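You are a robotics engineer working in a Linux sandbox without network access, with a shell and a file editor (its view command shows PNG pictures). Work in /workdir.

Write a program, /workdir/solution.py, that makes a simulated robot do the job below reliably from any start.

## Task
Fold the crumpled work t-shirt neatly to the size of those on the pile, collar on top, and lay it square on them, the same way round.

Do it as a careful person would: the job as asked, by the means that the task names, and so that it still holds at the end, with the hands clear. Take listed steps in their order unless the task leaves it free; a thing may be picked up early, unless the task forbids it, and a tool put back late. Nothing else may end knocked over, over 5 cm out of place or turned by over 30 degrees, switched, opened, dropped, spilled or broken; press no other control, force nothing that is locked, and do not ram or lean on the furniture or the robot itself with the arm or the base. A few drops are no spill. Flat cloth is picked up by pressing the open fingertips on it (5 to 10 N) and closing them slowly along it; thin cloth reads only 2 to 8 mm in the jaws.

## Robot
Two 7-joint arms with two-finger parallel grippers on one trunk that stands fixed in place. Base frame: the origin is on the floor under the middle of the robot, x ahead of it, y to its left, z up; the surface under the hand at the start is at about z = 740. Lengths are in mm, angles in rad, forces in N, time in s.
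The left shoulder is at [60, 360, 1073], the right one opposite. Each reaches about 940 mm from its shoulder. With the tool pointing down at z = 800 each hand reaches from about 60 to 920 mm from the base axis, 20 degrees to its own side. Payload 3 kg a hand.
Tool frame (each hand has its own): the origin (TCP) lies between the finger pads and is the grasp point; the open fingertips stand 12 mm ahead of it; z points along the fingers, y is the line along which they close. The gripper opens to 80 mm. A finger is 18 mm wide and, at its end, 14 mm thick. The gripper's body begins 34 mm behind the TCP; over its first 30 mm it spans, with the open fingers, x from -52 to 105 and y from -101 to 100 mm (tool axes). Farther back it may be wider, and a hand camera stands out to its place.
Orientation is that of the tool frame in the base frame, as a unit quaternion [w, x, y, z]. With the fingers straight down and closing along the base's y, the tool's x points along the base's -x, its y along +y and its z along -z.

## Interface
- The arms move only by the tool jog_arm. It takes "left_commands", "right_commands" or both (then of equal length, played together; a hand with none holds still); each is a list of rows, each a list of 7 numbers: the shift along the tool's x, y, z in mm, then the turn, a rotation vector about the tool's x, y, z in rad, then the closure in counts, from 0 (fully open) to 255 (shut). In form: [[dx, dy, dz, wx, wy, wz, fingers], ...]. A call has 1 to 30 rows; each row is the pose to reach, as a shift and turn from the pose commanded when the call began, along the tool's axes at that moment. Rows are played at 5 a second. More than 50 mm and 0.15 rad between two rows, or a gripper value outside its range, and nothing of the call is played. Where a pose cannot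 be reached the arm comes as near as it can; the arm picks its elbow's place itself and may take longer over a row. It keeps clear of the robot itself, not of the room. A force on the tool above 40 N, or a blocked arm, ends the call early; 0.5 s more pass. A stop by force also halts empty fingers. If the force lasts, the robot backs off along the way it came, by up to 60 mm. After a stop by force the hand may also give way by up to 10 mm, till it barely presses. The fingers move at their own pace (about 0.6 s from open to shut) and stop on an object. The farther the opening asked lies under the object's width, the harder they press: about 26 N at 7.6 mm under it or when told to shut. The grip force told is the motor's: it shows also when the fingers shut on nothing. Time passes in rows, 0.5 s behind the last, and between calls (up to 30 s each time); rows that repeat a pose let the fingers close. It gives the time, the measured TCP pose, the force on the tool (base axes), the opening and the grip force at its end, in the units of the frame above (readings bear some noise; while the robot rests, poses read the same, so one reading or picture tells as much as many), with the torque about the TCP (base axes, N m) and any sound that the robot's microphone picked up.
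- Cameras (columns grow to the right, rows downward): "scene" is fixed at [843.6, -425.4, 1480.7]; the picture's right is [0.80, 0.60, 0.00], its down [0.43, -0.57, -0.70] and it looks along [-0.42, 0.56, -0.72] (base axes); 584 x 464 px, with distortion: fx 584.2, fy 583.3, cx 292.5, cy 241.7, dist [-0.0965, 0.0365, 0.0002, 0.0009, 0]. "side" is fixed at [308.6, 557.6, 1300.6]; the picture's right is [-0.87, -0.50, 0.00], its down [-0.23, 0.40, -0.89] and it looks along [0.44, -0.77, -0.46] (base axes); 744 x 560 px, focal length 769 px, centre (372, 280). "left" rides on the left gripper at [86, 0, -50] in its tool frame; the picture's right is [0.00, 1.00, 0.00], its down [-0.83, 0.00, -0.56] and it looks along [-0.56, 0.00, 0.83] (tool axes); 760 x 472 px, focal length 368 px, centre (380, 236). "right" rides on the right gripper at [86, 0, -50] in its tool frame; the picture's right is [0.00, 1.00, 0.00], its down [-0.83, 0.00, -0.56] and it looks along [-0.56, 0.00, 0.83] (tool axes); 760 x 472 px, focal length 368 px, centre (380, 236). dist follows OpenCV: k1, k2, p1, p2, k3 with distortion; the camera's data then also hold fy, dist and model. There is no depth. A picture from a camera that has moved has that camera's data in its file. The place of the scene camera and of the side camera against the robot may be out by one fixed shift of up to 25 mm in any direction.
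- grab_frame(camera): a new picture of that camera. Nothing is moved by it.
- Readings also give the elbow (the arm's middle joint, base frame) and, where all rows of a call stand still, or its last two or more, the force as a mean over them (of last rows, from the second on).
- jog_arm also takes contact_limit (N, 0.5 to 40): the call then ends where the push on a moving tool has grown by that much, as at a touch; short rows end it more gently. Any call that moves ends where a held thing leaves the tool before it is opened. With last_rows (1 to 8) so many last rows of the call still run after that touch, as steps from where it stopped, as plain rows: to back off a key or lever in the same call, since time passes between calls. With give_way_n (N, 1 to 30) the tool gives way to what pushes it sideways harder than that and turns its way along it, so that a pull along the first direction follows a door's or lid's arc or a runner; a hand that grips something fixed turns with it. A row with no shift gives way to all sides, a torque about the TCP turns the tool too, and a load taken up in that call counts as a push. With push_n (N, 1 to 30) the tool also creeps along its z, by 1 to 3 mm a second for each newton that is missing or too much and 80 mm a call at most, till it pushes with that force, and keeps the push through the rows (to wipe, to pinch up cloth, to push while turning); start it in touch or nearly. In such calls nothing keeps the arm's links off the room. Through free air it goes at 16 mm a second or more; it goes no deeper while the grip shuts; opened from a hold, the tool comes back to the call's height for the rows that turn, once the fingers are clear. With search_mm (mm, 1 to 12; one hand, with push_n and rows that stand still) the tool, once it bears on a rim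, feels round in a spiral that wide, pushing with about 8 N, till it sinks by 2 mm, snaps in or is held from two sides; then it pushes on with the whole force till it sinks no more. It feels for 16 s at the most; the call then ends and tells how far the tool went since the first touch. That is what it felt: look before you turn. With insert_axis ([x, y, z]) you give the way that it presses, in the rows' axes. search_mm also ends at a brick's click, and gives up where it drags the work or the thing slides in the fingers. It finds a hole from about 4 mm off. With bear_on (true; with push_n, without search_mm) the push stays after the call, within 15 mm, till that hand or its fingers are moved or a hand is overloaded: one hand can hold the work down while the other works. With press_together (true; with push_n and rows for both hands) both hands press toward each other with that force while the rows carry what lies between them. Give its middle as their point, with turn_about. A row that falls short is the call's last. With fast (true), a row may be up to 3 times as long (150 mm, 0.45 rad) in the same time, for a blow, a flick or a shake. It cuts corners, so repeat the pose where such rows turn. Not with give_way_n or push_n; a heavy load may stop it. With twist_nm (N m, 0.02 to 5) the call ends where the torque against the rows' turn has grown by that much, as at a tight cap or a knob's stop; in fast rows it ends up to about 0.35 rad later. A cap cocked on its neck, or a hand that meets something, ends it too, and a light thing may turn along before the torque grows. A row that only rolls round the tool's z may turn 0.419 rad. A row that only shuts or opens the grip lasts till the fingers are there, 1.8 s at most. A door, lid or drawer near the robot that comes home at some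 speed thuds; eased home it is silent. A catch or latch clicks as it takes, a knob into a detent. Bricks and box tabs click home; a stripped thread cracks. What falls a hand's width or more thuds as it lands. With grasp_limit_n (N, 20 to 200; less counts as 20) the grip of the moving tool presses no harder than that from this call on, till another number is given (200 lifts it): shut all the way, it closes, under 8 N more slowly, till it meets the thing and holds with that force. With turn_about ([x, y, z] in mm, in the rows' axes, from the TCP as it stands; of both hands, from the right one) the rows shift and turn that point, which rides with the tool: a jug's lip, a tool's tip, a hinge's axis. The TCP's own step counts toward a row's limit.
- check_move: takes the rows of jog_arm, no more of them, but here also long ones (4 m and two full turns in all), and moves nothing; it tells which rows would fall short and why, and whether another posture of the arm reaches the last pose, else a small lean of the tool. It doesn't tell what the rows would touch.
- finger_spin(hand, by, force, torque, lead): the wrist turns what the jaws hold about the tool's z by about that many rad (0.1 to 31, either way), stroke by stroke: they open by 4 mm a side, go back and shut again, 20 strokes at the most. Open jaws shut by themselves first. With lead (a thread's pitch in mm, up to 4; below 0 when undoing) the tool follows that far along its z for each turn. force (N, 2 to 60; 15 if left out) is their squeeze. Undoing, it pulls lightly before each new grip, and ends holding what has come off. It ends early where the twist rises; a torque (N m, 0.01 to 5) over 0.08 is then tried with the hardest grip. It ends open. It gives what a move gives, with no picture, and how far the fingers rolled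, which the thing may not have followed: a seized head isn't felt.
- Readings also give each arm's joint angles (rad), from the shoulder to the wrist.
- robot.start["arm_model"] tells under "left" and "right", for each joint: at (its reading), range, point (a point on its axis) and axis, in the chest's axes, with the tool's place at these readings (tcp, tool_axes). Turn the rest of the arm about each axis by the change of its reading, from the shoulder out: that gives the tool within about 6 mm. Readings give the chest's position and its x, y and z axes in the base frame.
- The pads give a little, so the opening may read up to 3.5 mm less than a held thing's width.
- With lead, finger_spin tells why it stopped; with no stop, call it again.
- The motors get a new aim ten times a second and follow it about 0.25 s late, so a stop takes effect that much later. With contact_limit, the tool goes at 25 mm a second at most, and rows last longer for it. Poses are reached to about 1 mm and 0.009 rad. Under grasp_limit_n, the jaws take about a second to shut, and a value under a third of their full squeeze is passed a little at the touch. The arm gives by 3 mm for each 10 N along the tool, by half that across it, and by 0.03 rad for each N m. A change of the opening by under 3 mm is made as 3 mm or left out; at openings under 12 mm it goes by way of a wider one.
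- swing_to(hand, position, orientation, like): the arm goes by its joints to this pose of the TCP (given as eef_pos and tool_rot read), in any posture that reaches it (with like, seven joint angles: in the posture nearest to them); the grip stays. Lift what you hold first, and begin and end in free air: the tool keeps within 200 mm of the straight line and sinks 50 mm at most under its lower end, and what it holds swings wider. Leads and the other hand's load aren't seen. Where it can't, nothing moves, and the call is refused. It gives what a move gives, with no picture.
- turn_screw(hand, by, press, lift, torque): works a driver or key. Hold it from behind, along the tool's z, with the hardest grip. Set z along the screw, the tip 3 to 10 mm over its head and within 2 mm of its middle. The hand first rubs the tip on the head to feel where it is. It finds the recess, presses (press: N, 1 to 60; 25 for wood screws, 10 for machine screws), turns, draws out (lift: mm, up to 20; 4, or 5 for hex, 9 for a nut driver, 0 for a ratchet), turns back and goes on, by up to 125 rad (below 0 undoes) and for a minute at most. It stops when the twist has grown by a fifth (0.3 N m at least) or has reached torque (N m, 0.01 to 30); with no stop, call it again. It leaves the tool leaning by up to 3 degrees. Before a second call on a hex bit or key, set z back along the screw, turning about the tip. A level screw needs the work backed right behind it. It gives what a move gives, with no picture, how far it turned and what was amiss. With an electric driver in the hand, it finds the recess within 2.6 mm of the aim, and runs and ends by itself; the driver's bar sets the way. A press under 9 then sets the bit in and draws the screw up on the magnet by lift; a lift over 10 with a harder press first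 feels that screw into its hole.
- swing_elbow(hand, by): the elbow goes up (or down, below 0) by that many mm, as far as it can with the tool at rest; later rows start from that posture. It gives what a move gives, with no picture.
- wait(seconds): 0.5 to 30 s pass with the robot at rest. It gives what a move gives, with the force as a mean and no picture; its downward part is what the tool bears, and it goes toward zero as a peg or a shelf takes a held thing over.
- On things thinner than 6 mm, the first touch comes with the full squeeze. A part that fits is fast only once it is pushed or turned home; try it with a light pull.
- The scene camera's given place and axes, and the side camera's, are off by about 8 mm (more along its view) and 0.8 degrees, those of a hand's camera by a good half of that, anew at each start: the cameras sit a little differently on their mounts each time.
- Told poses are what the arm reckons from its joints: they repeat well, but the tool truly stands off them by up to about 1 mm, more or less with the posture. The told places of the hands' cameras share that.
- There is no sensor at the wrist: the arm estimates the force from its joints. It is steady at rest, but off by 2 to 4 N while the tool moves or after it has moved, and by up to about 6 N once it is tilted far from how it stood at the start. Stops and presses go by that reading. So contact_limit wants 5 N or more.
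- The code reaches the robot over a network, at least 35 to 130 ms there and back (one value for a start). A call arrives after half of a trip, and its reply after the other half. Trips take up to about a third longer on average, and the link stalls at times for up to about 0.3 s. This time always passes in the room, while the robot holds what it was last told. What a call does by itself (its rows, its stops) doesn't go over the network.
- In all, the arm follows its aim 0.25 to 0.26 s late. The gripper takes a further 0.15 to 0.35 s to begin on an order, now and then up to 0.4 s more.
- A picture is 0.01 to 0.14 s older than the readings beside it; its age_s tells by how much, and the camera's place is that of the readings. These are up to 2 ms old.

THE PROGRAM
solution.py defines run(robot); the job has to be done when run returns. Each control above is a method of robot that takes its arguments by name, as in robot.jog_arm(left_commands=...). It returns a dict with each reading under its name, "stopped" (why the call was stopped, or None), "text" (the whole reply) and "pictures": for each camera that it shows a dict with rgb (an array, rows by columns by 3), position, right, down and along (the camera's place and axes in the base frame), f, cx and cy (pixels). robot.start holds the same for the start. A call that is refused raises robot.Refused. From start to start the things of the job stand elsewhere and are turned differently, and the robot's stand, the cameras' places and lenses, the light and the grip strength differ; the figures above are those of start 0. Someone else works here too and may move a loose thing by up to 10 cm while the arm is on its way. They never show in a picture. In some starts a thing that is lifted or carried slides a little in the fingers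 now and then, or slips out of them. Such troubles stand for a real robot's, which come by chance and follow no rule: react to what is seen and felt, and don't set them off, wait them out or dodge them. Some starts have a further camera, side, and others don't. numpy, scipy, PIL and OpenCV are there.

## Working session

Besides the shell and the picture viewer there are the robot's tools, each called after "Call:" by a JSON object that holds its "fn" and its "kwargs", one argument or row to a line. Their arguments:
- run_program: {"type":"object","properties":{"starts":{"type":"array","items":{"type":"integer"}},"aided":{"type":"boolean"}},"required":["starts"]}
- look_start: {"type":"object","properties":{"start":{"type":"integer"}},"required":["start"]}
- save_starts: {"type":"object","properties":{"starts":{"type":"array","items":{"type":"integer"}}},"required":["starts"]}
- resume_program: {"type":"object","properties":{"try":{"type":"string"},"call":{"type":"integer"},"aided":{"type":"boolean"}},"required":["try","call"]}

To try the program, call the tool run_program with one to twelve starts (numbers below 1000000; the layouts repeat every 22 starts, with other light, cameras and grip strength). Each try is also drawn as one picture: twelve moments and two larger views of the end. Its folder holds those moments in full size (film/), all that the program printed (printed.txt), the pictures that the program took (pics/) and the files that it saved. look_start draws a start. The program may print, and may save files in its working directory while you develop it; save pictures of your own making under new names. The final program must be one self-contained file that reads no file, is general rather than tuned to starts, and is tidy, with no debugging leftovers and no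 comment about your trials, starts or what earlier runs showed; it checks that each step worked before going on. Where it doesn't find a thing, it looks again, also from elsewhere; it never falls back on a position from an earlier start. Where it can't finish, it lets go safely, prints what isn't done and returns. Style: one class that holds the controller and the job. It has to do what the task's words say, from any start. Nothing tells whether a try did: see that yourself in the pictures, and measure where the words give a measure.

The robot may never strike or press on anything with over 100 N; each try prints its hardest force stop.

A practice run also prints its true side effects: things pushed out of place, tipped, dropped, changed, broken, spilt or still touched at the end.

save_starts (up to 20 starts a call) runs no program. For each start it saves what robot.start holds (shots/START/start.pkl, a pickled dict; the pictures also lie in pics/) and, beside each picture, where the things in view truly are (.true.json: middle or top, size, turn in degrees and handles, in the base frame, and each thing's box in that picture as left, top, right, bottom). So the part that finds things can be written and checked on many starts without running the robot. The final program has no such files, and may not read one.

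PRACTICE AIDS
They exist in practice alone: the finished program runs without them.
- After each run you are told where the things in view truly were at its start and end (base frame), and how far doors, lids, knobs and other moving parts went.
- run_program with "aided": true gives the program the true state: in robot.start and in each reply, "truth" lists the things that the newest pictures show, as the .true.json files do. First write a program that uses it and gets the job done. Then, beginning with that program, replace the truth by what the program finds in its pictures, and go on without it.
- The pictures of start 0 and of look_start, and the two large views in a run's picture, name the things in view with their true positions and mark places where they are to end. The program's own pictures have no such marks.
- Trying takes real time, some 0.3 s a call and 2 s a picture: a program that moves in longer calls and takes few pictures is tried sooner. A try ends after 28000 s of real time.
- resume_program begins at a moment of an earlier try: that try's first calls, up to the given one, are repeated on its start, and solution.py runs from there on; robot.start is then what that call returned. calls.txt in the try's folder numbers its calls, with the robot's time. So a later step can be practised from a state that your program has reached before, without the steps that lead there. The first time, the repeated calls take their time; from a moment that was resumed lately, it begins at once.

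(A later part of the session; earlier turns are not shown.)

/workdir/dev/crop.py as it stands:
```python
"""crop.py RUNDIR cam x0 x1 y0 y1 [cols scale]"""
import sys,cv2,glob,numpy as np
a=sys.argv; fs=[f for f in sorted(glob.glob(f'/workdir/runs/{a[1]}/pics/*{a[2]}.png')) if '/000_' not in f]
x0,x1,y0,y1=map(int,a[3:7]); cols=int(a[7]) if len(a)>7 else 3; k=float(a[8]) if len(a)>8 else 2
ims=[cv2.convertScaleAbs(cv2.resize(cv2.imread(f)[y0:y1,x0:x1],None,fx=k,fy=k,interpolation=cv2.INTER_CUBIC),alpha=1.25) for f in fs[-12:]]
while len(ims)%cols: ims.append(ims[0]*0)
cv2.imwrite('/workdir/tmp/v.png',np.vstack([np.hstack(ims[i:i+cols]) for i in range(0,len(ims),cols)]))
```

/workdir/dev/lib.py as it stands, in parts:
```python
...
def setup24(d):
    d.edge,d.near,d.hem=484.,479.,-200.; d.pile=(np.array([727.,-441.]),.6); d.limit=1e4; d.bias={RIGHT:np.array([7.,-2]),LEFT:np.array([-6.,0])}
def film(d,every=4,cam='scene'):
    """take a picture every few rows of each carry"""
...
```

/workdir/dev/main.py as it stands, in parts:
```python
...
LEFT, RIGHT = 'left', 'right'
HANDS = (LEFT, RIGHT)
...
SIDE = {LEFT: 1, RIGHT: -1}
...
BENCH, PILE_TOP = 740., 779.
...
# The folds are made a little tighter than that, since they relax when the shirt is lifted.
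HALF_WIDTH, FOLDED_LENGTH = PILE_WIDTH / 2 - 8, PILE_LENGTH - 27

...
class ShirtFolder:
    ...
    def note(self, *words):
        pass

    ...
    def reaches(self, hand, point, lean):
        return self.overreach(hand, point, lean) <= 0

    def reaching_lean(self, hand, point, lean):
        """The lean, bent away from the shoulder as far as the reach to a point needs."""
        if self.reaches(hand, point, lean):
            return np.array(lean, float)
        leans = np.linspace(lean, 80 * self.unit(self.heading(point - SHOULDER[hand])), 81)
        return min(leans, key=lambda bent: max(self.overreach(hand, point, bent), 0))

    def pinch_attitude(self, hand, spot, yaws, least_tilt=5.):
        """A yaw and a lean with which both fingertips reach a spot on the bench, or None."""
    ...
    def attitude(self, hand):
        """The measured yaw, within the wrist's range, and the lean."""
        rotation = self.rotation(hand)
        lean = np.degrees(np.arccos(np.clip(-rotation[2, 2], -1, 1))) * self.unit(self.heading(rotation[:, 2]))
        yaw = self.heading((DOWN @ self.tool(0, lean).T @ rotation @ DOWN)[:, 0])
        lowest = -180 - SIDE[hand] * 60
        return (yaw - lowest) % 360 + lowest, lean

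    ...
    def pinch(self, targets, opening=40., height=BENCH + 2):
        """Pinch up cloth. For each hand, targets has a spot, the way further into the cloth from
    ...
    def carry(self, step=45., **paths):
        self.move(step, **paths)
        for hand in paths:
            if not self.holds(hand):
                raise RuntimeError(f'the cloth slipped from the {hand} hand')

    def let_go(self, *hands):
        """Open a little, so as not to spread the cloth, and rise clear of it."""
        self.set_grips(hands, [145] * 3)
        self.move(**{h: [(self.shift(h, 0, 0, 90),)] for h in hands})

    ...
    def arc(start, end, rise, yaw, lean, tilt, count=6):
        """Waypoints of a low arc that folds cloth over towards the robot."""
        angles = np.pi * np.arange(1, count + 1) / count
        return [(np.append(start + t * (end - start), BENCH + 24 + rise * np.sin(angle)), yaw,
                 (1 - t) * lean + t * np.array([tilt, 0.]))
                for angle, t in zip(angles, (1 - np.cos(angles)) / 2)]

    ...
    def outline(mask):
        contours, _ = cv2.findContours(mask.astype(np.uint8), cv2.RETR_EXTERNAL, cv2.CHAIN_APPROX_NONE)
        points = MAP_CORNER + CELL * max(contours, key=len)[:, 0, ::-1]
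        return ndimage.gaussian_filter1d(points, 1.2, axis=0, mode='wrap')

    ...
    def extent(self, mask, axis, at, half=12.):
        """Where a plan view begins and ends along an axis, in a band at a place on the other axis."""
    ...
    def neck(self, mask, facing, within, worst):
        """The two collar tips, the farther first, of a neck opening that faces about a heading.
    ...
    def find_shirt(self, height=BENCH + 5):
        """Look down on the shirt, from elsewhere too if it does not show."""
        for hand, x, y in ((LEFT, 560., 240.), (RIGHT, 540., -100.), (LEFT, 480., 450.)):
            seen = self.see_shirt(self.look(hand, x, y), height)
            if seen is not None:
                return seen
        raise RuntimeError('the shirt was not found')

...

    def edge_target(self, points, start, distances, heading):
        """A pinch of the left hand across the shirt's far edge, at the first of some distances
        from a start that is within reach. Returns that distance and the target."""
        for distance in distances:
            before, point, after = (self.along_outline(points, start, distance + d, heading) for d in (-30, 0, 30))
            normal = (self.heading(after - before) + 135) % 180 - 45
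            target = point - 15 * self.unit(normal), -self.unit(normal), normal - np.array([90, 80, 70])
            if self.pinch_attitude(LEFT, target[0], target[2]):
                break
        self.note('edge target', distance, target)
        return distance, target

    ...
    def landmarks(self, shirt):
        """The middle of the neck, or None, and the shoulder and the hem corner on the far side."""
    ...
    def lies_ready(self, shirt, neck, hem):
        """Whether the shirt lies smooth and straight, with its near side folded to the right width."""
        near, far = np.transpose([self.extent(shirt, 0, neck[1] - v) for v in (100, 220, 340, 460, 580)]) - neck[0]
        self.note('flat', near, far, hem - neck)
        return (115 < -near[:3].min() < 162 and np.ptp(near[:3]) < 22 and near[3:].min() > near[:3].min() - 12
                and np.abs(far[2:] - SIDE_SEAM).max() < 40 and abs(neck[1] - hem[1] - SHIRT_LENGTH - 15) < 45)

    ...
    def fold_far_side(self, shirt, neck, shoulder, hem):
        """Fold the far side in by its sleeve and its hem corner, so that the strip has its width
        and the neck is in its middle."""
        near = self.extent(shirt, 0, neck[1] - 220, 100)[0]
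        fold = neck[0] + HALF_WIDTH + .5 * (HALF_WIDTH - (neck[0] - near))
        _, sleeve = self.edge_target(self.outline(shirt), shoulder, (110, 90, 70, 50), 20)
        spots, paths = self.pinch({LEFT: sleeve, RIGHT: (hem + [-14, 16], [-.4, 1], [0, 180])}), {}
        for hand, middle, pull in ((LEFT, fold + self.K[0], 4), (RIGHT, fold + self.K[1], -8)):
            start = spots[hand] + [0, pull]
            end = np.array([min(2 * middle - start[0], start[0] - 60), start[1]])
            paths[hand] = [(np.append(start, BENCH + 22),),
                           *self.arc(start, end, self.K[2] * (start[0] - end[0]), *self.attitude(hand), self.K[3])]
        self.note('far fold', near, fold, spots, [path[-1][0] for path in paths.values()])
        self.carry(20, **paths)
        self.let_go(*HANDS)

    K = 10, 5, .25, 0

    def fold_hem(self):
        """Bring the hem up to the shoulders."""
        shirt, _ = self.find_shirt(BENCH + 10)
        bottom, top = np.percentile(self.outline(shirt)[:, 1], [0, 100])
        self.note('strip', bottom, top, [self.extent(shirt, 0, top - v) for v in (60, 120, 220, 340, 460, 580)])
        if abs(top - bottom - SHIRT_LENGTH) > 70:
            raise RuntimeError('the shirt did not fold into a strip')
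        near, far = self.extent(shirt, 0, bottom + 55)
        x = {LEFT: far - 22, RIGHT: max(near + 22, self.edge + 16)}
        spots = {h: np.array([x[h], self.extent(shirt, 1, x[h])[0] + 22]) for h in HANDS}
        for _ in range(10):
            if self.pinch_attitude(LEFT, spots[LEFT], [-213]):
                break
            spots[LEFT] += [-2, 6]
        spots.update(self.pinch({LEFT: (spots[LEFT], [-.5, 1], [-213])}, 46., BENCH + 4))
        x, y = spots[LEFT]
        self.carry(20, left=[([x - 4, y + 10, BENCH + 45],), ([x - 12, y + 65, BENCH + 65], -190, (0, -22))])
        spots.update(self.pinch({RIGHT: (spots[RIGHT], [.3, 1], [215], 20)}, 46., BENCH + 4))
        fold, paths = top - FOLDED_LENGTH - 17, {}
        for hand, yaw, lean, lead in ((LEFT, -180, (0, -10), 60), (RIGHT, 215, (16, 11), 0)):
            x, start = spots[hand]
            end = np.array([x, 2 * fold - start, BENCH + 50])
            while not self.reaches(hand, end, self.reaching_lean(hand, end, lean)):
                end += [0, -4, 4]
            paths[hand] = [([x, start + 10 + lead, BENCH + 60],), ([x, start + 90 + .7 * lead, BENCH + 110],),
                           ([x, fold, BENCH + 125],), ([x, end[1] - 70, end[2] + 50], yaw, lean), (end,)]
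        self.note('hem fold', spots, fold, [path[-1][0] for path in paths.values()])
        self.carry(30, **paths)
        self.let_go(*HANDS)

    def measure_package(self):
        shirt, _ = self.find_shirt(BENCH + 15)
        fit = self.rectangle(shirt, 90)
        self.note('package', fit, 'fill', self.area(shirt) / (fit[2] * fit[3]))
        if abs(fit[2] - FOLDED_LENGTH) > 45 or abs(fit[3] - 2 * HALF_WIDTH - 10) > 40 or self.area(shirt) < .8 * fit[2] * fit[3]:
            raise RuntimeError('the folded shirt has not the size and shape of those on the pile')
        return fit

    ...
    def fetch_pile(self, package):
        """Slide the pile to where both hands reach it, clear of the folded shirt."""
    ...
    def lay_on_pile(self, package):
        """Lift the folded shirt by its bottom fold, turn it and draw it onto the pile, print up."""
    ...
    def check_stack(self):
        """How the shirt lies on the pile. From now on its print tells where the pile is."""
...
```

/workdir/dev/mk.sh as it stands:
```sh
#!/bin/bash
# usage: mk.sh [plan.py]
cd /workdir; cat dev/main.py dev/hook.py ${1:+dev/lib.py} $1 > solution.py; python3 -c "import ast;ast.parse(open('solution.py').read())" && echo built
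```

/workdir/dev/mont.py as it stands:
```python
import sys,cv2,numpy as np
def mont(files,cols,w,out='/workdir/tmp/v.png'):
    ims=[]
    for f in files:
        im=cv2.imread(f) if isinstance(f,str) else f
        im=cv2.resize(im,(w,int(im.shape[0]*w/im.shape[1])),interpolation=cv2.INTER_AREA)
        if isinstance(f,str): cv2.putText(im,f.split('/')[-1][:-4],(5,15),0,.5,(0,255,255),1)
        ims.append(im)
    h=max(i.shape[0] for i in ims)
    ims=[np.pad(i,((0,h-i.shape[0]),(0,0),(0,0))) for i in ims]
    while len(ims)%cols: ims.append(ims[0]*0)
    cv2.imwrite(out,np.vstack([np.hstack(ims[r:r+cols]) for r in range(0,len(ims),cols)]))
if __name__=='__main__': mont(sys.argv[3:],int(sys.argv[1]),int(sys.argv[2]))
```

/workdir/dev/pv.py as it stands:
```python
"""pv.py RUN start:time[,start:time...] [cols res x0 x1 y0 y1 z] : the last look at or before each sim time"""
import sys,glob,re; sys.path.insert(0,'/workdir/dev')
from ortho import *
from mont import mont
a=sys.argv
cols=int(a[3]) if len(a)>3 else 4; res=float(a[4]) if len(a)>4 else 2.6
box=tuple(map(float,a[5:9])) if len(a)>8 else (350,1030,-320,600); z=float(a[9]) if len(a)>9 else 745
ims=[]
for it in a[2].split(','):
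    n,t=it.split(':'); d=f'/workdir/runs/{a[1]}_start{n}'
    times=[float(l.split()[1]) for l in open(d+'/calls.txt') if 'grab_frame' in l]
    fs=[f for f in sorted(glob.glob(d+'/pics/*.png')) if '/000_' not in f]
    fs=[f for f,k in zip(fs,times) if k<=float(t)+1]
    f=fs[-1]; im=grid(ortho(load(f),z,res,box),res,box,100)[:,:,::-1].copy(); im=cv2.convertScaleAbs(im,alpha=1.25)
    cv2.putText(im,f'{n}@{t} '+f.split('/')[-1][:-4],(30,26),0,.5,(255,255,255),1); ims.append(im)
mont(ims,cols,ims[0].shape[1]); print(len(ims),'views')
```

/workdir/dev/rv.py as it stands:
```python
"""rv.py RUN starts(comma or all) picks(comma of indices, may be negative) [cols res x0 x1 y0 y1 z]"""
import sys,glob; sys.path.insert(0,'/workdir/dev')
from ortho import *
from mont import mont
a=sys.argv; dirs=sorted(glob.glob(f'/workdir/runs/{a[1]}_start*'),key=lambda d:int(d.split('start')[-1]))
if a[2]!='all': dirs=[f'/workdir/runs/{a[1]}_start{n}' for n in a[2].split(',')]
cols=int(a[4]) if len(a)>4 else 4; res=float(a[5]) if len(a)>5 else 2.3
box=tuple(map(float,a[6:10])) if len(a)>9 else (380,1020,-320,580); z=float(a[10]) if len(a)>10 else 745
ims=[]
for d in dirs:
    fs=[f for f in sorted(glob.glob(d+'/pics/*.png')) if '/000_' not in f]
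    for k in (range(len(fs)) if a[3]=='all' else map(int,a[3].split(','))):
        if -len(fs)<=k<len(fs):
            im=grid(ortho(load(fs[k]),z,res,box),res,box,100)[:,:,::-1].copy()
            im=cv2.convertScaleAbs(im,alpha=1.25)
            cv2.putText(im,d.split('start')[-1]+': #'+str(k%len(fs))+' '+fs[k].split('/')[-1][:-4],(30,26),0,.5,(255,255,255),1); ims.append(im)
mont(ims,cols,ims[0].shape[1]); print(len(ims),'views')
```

View /workdir/tmp/a.png

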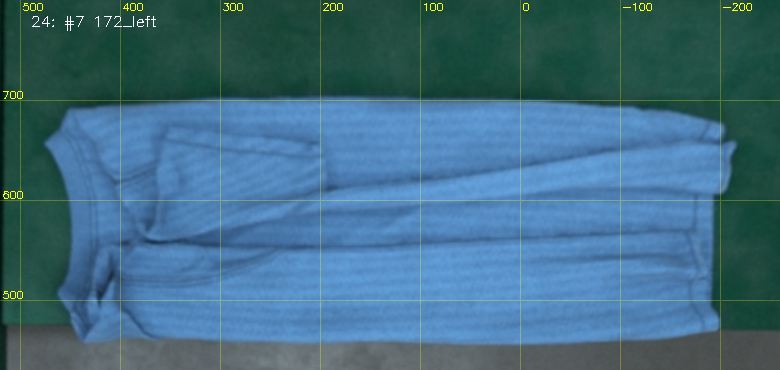

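View /workdir/tmp/v.png

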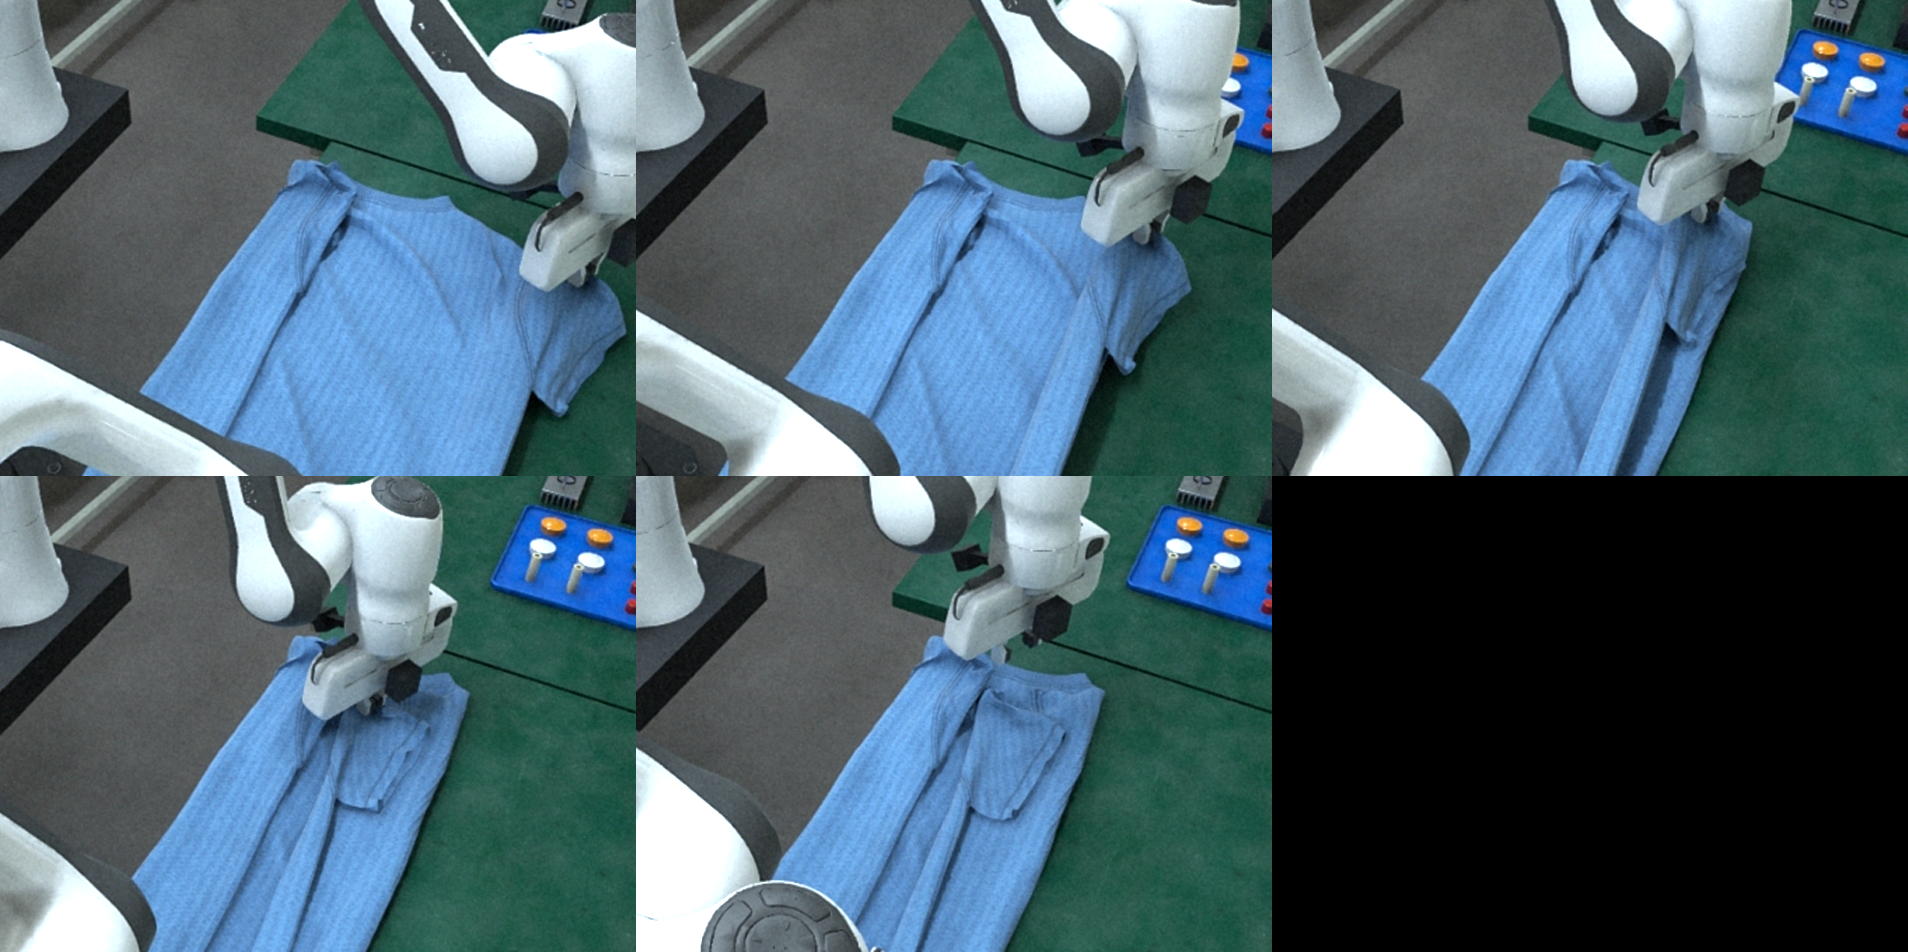

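```bash
cd /workdir; python3 - <<'E'
s=open('dev/main.py').read()
s=s.replace("def edge_target(self, points, start, distances, heading):","def edge_target(self, points, start, distances, heading, turns=(90, 80, 70)):")
s=s.replace("normal - np.array([90, 80, 70])","normal - np.array(turns)")
s=s.replace("(110, 90, 70, 50), 20)\n        spots, paths = self.pinch({LEFT: sleeve, RIGHT: (hem + [-14, 16], [-.4, 1], [0, 180])}), {}","(110, 90, 70, 50), 20, (260,))\n        spots, paths = self.pinch({LEFT: sleeve, RIGHT: (hem + [-14, 16], [-.4, 1], [180], -10)}), {}")
s=s.replace("K = 10, 5, .25, 0","K = 15, 8, .25, 45")
s=s.replace("PILE_WIDTH / 2 - 8,","PILE_WIDTH / 2 - 3,")
open('dev/main.py','w').write(s)
E
cat > dev/p8.py <<'E'
def plan(d):
    setup24(d)
    shirt,_=d.find_shirt(); neck,shoulder,hem=d.landmarks(shirt); d.lies_ready(shirt,neck,hem)
    d.fold_far_side(shirt,neck,shoulder,hem)
    shirt,_=d.find_shirt(BENCH+10); bottom,top=np.percentile(d.outline(shirt)[:,1],[0,100])
    d.note('strip',bottom,top,[d.extent(shirt,0,top-v) for v in (60,120,220,340,460,580,640)])
E
dev/mk.sh dev/p8.py
```

```text
built
```

Call:
{"fn": "resume_program", "kwargs": {
  "try": "066_start24",
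  "call": 119,
  "aided": true
}}

```text
start 24: the program ran to its end; ended at 277 s after 13 calls; force stops 0; side effects: none; picture: runs/068_start24/film.png
truly, at the start (base frame, mm): blue work t-shirt middle [705.0, 102.0, 752.0], its own corners (two of the hem, then the upper outer ends) [[606.0, -140.0, 741.0], [776.0, -46.0, 742.0], [801.0, 241.0, 744.0], [642.0, -99.0, 741.0]], the middle of its top edge [834.0, 214.0, 742.0], 33% lying open; folded work t-shirt middle [728.0, -442.0, 769.0], turned -90.0 degrees; folded work t-shirt middle [734.0, -451.0, 749.0], turned -92.0 degrees
truly, at the end (base frame, mm): blue work t-shirt middle [596.0, 167.0, 748.0], its own corners (two of the hem, then the upper outer ends) [[691.0, -203.0, 763.0], [578.0, -177.0, 746.0], [553.0, 361.0, 747.0], [677.0, 365.0, 756.0]], the middle of its top edge [584.0, 452.0, 742.0], 51% lying open
ok 277 163
```

```bash
cd /workdir; cut -c1-200 runs/068_start24/log.txt; python3 dev/rv.py 068 24 -1 1 1.0 430 800 -260 520 750
```

```text
241   T 1 [[823 -205 742] [577 -178 746] [553 361 748] [911 325 741]] neck [583 451 742] open 0.72 top 788 box 
241 neck [0.53 [[658 480] [508 468]]]
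241 marks [583 474] [788 430] [822 -213] area 259772
241 flat [-119 -121 -123 -123 -119] [293 339 255 251 247] [239 -687]
241 edge target 110 [[875 357] [-0.44 -0.9] [-196]]
251   . pinch l:[873 357 760] F[-1, -1, 1] w39.5 r:[808 -197 759] F[1, -2, 1] w40.1 
252   . pinch l:[875 357 756] F[-1, 0, 5] w39.5 r:[808 -197 755] F[-2, -2, 8] w40.1 
260   . pinch l:[876 356 756] F[-3, -2, 7] w3.6 r:[809 -197 755] F[-1, -2, 7] w2.9 
260 far fold 462 733 {left:[875 357] right:[808 -197]} [[620 361 764] [673 -205 764]]
266   . fold_far_side l:[620 360 762] F[0, -4, 5] w3.4 r:[672 -205 760] F[1, -2, 0] w2.3 
268   . let_go l:[620 361 764] F[0, -1, 4] w34.2 r:[672 -206 760] F[0, -2, 2] w34.2 
269   . let_go l:[619 360 851] F[-2, -2, -1] w34.4 r:[672 -206 849] F[1, -2, -1] w34.4 
277   T 2 [[691 -203 763] [578 -177 746] [553 361 747] [677 365 756]] neck [584 452 742] open 0.51 top 788 box 
277 strip -216 478 [[458 730] [464 734] [462 734] [460 740] [460 742] [464 740] [468 736]]
1 views
```

View /workdir/tmp/v.png

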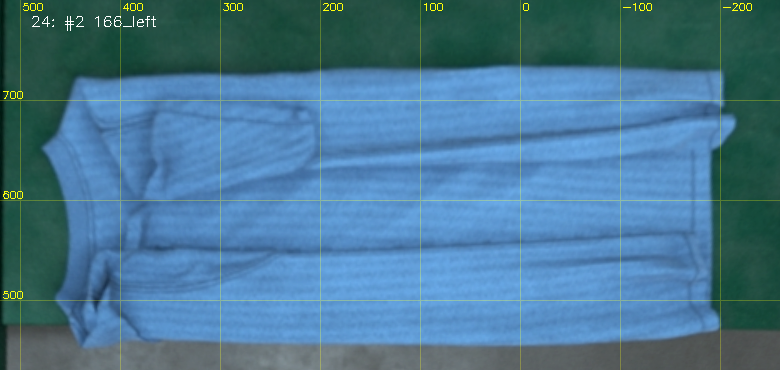

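```bash
cd /workdir; python3 - <<'E'
s=open('dev/main.py').read()
def rep(a,b,new):
    global s
    i=s.index(a); j=s.index(b,i); s=s[:i]+new+s[j:]
s=s.replace("((LEFT, fold + self.K[0], 4), (RIGHT, fold + self.K[1], -8))","((LEFT, fold + 15, 4), (RIGHT, fold - 2, 0))")
s=s.replace("self.arc(start, end, self.K[2] * (start[0] - end[0]), *self.attitude(hand), self.K[3])","self.arc(start, end, (start[0] - end[0]) / 4, *self.attitude(hand), 45)")
s=s.replace("    K = 15, 8, .25, 45\n\n","")
s=s.replace("fold = neck[0] + HALF_WIDTH + .5 *","fold = neck[0] + HALF_WIDTH + .7 *")
rep("        near, far = self.extent(shirt, 0, bottom + 55)","    def measure_package",'''        near, far = self.extent(shirt, 0, bottom + 55)
        x = {LEFT: far - 36, RIGHT: max(near + 30, self.edge + 16)}
        spots = {h: np.array([x[h], self.extent(shirt, 1, x[h], 24)[0] + 24]) for h in HANDS}
        for _ in range(10):
            if self.pinch_attitude(LEFT, spots[LEFT], [-205]):
                break
            spots[LEFT] += [-4, 2]
        spots.update(self.pinch({LEFT: (spots[LEFT], [0, 1], [-190, -198, -205])}, 56., BENCH + 4))
        x, y = spots[LEFT]
        self.carry(20, left=[([x - 2, y + 10, BENCH + 45],), ([x - 6, y + 65, BENCH + 65], -190, (0, -22))])
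        spots.update(self.pinch({RIGHT: (spots[RIGHT], [0, 1], [200], 20)}, 56., BENCH + 4))
        fold, paths = top - FOLDED_LENGTH - 17, {}
        for hand, yaw, lean, lead in ((LEFT, -180, (0, -30), 60), (RIGHT, 210, (16, 0), 0)):
            x, start = spots[hand]
            end = np.array([x - SIDE[hand] * 8, 2 * fold - start, BENCH + 45])
            while not self.reaches(hand, end, self.reaching_lean(hand, end, lean)):
                end += [0, -4, 4]
            paths[hand] = [([x, start + 10 + lead, BENCH + 60],), ([x, start + 90 + .7 * lead, BENCH + 110],),
                           ([x, fold, BENCH + 125],), ([end[0], end[1] - 70, end[2] + 50], yaw, lean), (end,)]
        self.note('hem fold', spots, fold, [path[-1][0] for path in paths.values()])
        self.carry(30, **paths)
        self.let_go(*HANDS)

''')
open('dev/main.py','w').write(s)
E
cat > dev/p8.py <<'E'
def plan(d):
    setup24(d)
    shirt,_=d.find_shirt(); neck,shoulder,hem=d.landmarks(shirt); d.lies_ready(shirt,neck,hem)
    d.fold_far_side(shirt,neck,shoulder,hem)
    d.fold_hem()
    d.fetch_pile(d.measure_package())
    p=d.measure_package()
    film(d,10)
    d.lay_on_pile(p)
    d.check_stack()
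E
dev/mk.sh dev/p8.py
```

```text
built
```

Call:
{"fn": "resume_program", "kwargs": {
  "try": "066_start24",
  "call": 119,
  "aided": true
}}

```text
start 24: the program ran to its end; ended at 413 s after 77 calls; force stops 0; side effects: work pile was pushed out of place; picture: runs/069_start24/film.png
truly, at the start (base frame, mm): blue work t-shirt middle [705.0, 102.0, 752.0], its own corners (two of the hem, then the upper outer ends) [[606.0, -140.0, 741.0], [776.0, -46.0, 742.0], [801.0, 241.0, 744.0], [642.0, -99.0, 741.0]], the middle of its top edge [834.0, 214.0, 742.0], 33% lying open; folded work t-shirt middle [728.0, -442.0, 769.0], turned -90.0 degrees; folded work t-shirt middle [734.0, -451.0, 749.0], turned -92.0 degrees
truly, at the end (base frame, mm): blue work t-shirt middle [681.0, -114.0, 788.0], its own corners (two of the hem, then the upper outer ends) [[796.0, 75.0, 757.0], [806.0, -225.0, 781.0], [829.0, -241.0, 780.0], [748.0, 16.0, 791.0]], the middle of its top edge [855.0, -93.0, 781.0], 33% lying open
ok 413 562
```

```bash
cd /workdir; grep -v -e shove -e slide_pile runs/069_start24/log.txt | cut -c1-200; python3 dev/pv.py 069 24:280,24:340,24:600 3 1.1 430 900 -290 520 765; cp tmp/v.png tmp/a.png; python3 dev/crop.py 069_start24 scene 30 584 0 440 4 .9
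```

```text
241   T 1 [[823 -205 742] [577 -178 746] [553 361 748] [911 325 741]] neck [583 451 742] open 0.72 top 788 box 
241 neck [0.53 [[658 480] [508 468]]]
241 marks [583 474] [788 430] [822 -213] area 259776
241 flat [-119 -121 -123 -123 -119] [293 339 255 251 247] [239 -687]
241 edge target 110 [[875 357] [-0.44 -0.9] [-196]]
251   . pinch l:[874 357 760] F[-1, -2, 2] w39.5 r:[808 -197 760] F[3, -1, 2] w40.1 
252   . pinch l:[875 357 756] F[-2, -1, 4] w39.3 r:[808 -197 755] F[2, -1, 1] w40.1 
263   . pinch l:[876 356 756] F[-2, -3, 7] w2.5 r:[808 -196 755] F[0, 1, 7] w2.7 
263 far fold 462 736 {left:[875 357] right:[808 -197]} [[627 361 764] [661 -197 764]]
269   . fold_far_side l:[627 361 763] F[1, -2, 6] w2.3 r:[661 -199 760] F[2, 0, 2] w2.3 
272   . let_go l:[628 361 764] F[-1, -2, 0] w34.4 r:[661 -199 761] F[2, -2, -1] w34.4 
273   . let_go l:[626 361 850] F[-2, -1, -2] w34.4 r:[661 -199 850] F[1, -1, -2] w34.4 
281   T 2 [[681 -189 769] [578 -177 746] [553 361 748] [684 364 753]] neck [584 452 742] open 0.53 top 788 box 
281 strip -210 478 [[458 740] [464 742] [462 742] [462 746] [460 748] [464 744]]
287   . pinch l:[701 -183 761] F[-1, -4, 0] w56.2 r:[400 -540 1150] F[2, -2, 0] w34.4 
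288   . pinch l:[703 -184 759] F[-4, -3, 6] w56.2 r:[400 -540 1150] F[2, -2, 0] w34.4 
291   . pinch l:[705 -182 758] F[-1, 0, 8] w3.4 r:[400 -540 1150] F[2, -2, 0] w34.4 
293   . fold_hem l:[699 -120 801] F[1, -3, 0] w3.0 r:[400 -540 1150] F[2, -1, 0] w34.4 
297   . pinch l:[699 -120 801] F[0, -3, 0] w3.0 r:[496 -169 760] F[0, 0, 0] w56.2 
298   . pinch l:[699 -120 801] F[1, -3, 0] w3.0 r:[496 -169 757] F[-1, -3, 5] w56.2 
302   . pinch l:[699 -120 801] F[0, -3, 0] w3.0 r:[496 -167 758] F[0, 0, 8] w3.4 
302 hem fold {left:[706 -184] right:[500 -168]} 116 [[698 416 785] [508 400 785]]
308   . fold_hem l:[699 415 782] F[-2, -3, 1] w3.0 r:[510 398 784] F[1, -4, 2] w3.2 
309   . let_go l:[699 415 782] F[-2, -2, 1] w34.0 r:[509 398 783] F[2, 0, 0] w34.4 
310   . let_go l:[700 415 871] F[1, -2, -1] w34.0 r:[510 398 873] F[2, -2, -1] w34.4 
320   T 3 [[693 461 745] [599 427 747] [553 361 746] [681 357 749]] neck [584 452 742] open 0.26 top 813 box [[740 138 746] [720 447 743] [453 432 751] [465 151 753]]
320 package [[596 299] 93 346 292] fill 0.91
326   T 4 [[693 461 745] [599 427 747] [553 361 746] [681 357 749]] neck [584 452 742] open 0.26 top 813 box [[740 138 746] [720 447 743] [453 432 751] [465 151 753]]
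326 pile [[727 -442] 0.43]
343   T 5 [[693 461 745] [599 427 747] [553 361 746] [681 357 749]] neck [584 452 742] open 0.26 top 813 box [[740 138 746] [720 447 743] [453 432 751] [465 151 753]]
343 pile [[736 -130] 1.8]
351 slide [687 -130] [30 0.94 0]
363   T 6 [[693 461 745] [599 427 747] [553 361 746] [681 357 749]] neck [584 452 742] open 0.26 top 813 box [[740 138 746] [720 447 743] [453 432 751] [465 151 753]]
363 pile [[691 -129] 1.58]
369   T 7 [[693 461 745] [599 427 747] [553 361 746] [681 357 749]] neck [584 452 742] open 0.26 top 813 box [[740 138 746] [720 447 743] [453 432 751] [465 151 753]]
369 package [[596 299] 93 347 293] fill 0.91
380   . pinch l:[730 152 766] F[-2, -2, 3] w55.7 r:[494 138 766] F[2, -1, 0] w55.7 
381   . pinch l:[730 152 762] F[0, -2, 5] w55.7 r:[496 139 762] F[0, -4, 4] w55.5 
383   . pinch l:[729 152 762] F[-1, -1, 7] w5.5 r:[496 142 761] F[-3, 0, 5] w2.5 
386   . lay_on_pile l:[723 246 997] F[0, -1, 1] w5.3 r:[496 206 996] F[3, -1, -1] w2.3 
386   T 8 [[681 388 746] [603 357 744] [554 289 770] [683 305 769]] neck [582 385 742] open 0.15 top 1004 box [[741 253 986] [722 384 742] [449 355 742] [470 205 970]]
386   P [692 -130 769] -88 [760 779]
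388   . lay_on_pile l:[708 324 1190] F[0, -1, 1] w5.1 r:[505 215 1189] F[2, -2, 0] w2.3 
388   T 9 [[726 346 876] [495 281 858] [550 231 889] [696 325 940]] neck [613 250 836] open 0.1 top 1196 box [[746 319 883] [720 389 897] [477 346 893] [477 160 879]]
391   . lay_on_pile l:[654 119 1188] F[-1, 0, 0] w4.9 r:[605 -95 1191] F[2, -1, -2] w2.1 
391   T 10 [[655 152 873] [567 -92 847] [591 -108 866] [651 113 936]] neck [654 -4 833] open 0.09 top 1194 box [[692 141 867] [615 179 894] [553 -181 879] [641 -169 890]]
391   P [692 -130 769] -88 [760 779]
395   . lay_on_pile l:[845 17.1 1190] F[-1, -2, -2] w4.8 r:[852 -215 1188] F[-1, 0, 0] w2.1 
395   T 11 [[852 41 875] [819 -231 844] [850 -238 863] [855 -3 938]] neck [871 -103 837] open 0.09 top 1197 box [[911 -271 891] [899 39 872] [803 56 896] [835 -313 879]]
396   . lay_on_pile l:[878 15.4 1189] F[-2, -3, -2] w4.6 r:[884 -214 1189] F[0, -2, 0] w2.1 
396   T 12 [[873 37 874] [837 -231 847] [865 -238 866] [879 -7 939]] neck [891 -103 839] open 0.09 top 1197 box [[908 -294 906] [928 36 872] [826 52 898] [848 -312 884]]
398   . lay_on_pile l:[878 15.4 1189] F[-2, -3, -2] w4.6 r:[884 -214 1189] F[0, -2, 0] w2.1 
401   . lay_on_pile l:[757 13.7 1016] F[0, -3, 0] w4.6 r:[763 -216 1015] F[0, -1, -2] w2.1 
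401   T 13 [[834 55 742] [856 -229 781] [857 -242 756] [814 -1 790]] neck [898 -107 742] open 0.17 top 1022 box [[890 -283 762] [871 34 742] [753 53 835] [794 -307 810]]
401   P [692 -130 769] -88 [760 779]
401   P [699 -128 749] -89 [736 762]
404   . lay_on_pile l:[581 8.4 856] F[-1, -3, 1] w4.4 r:[588 -222 856] F[3, -1, -1] w2.1 
404   T 14 [[825 66 745] [841 -227 783] [861 -241 761] [796 9 790]] neck [888 -99 746] open 0.31 top 861 box [[847 -304 773] [866 47 767] [575 30 830] [595 -255 840]]
404   P [692 -130 769] -88 [760 779]
404   P [699 -128 749] -89 [736 762]
405   . lay_on_pile l:[525 6.8 815] F[0, -2, 3] w4.4 r:[531 -224 814] F[2, 0, 1] w2.1 
405   T 15 [[796 75 757] [806 -225 781] [828 -241 780] [747 16 791]] neck [854 -93 781] open 0.32 top 819 box [[824 -297 763] [796 75 757] [520 28 788] [537 -258 799]]
405   P [692 -130 769] -88 [760 779]
405   P [699 -128 749] -89 [736 762]
407   . let_go l:[524 6.9 814] F[-2, -1, 1] w34.4 r:[531 -224 815] F[1, 1, 1] w34.0 
408   . let_go l:[525 7.3 904] F[-1, -1, 0] w34.4 r:[530 -225 904] F[1, -1, -1] w34.0 
413   T 16 [[796 75 757] [806 -225 781] [829 -241 780] [748 16 791]] neck [855 -93 781] open 0.33 top 817 box [[824 -297 762] [796 75 757] [507 18 787] [536 -249 797]]
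413 stack [[14.83 -8.65] -5.03] over [4.37 36] [-2.76 47]
3 views
```

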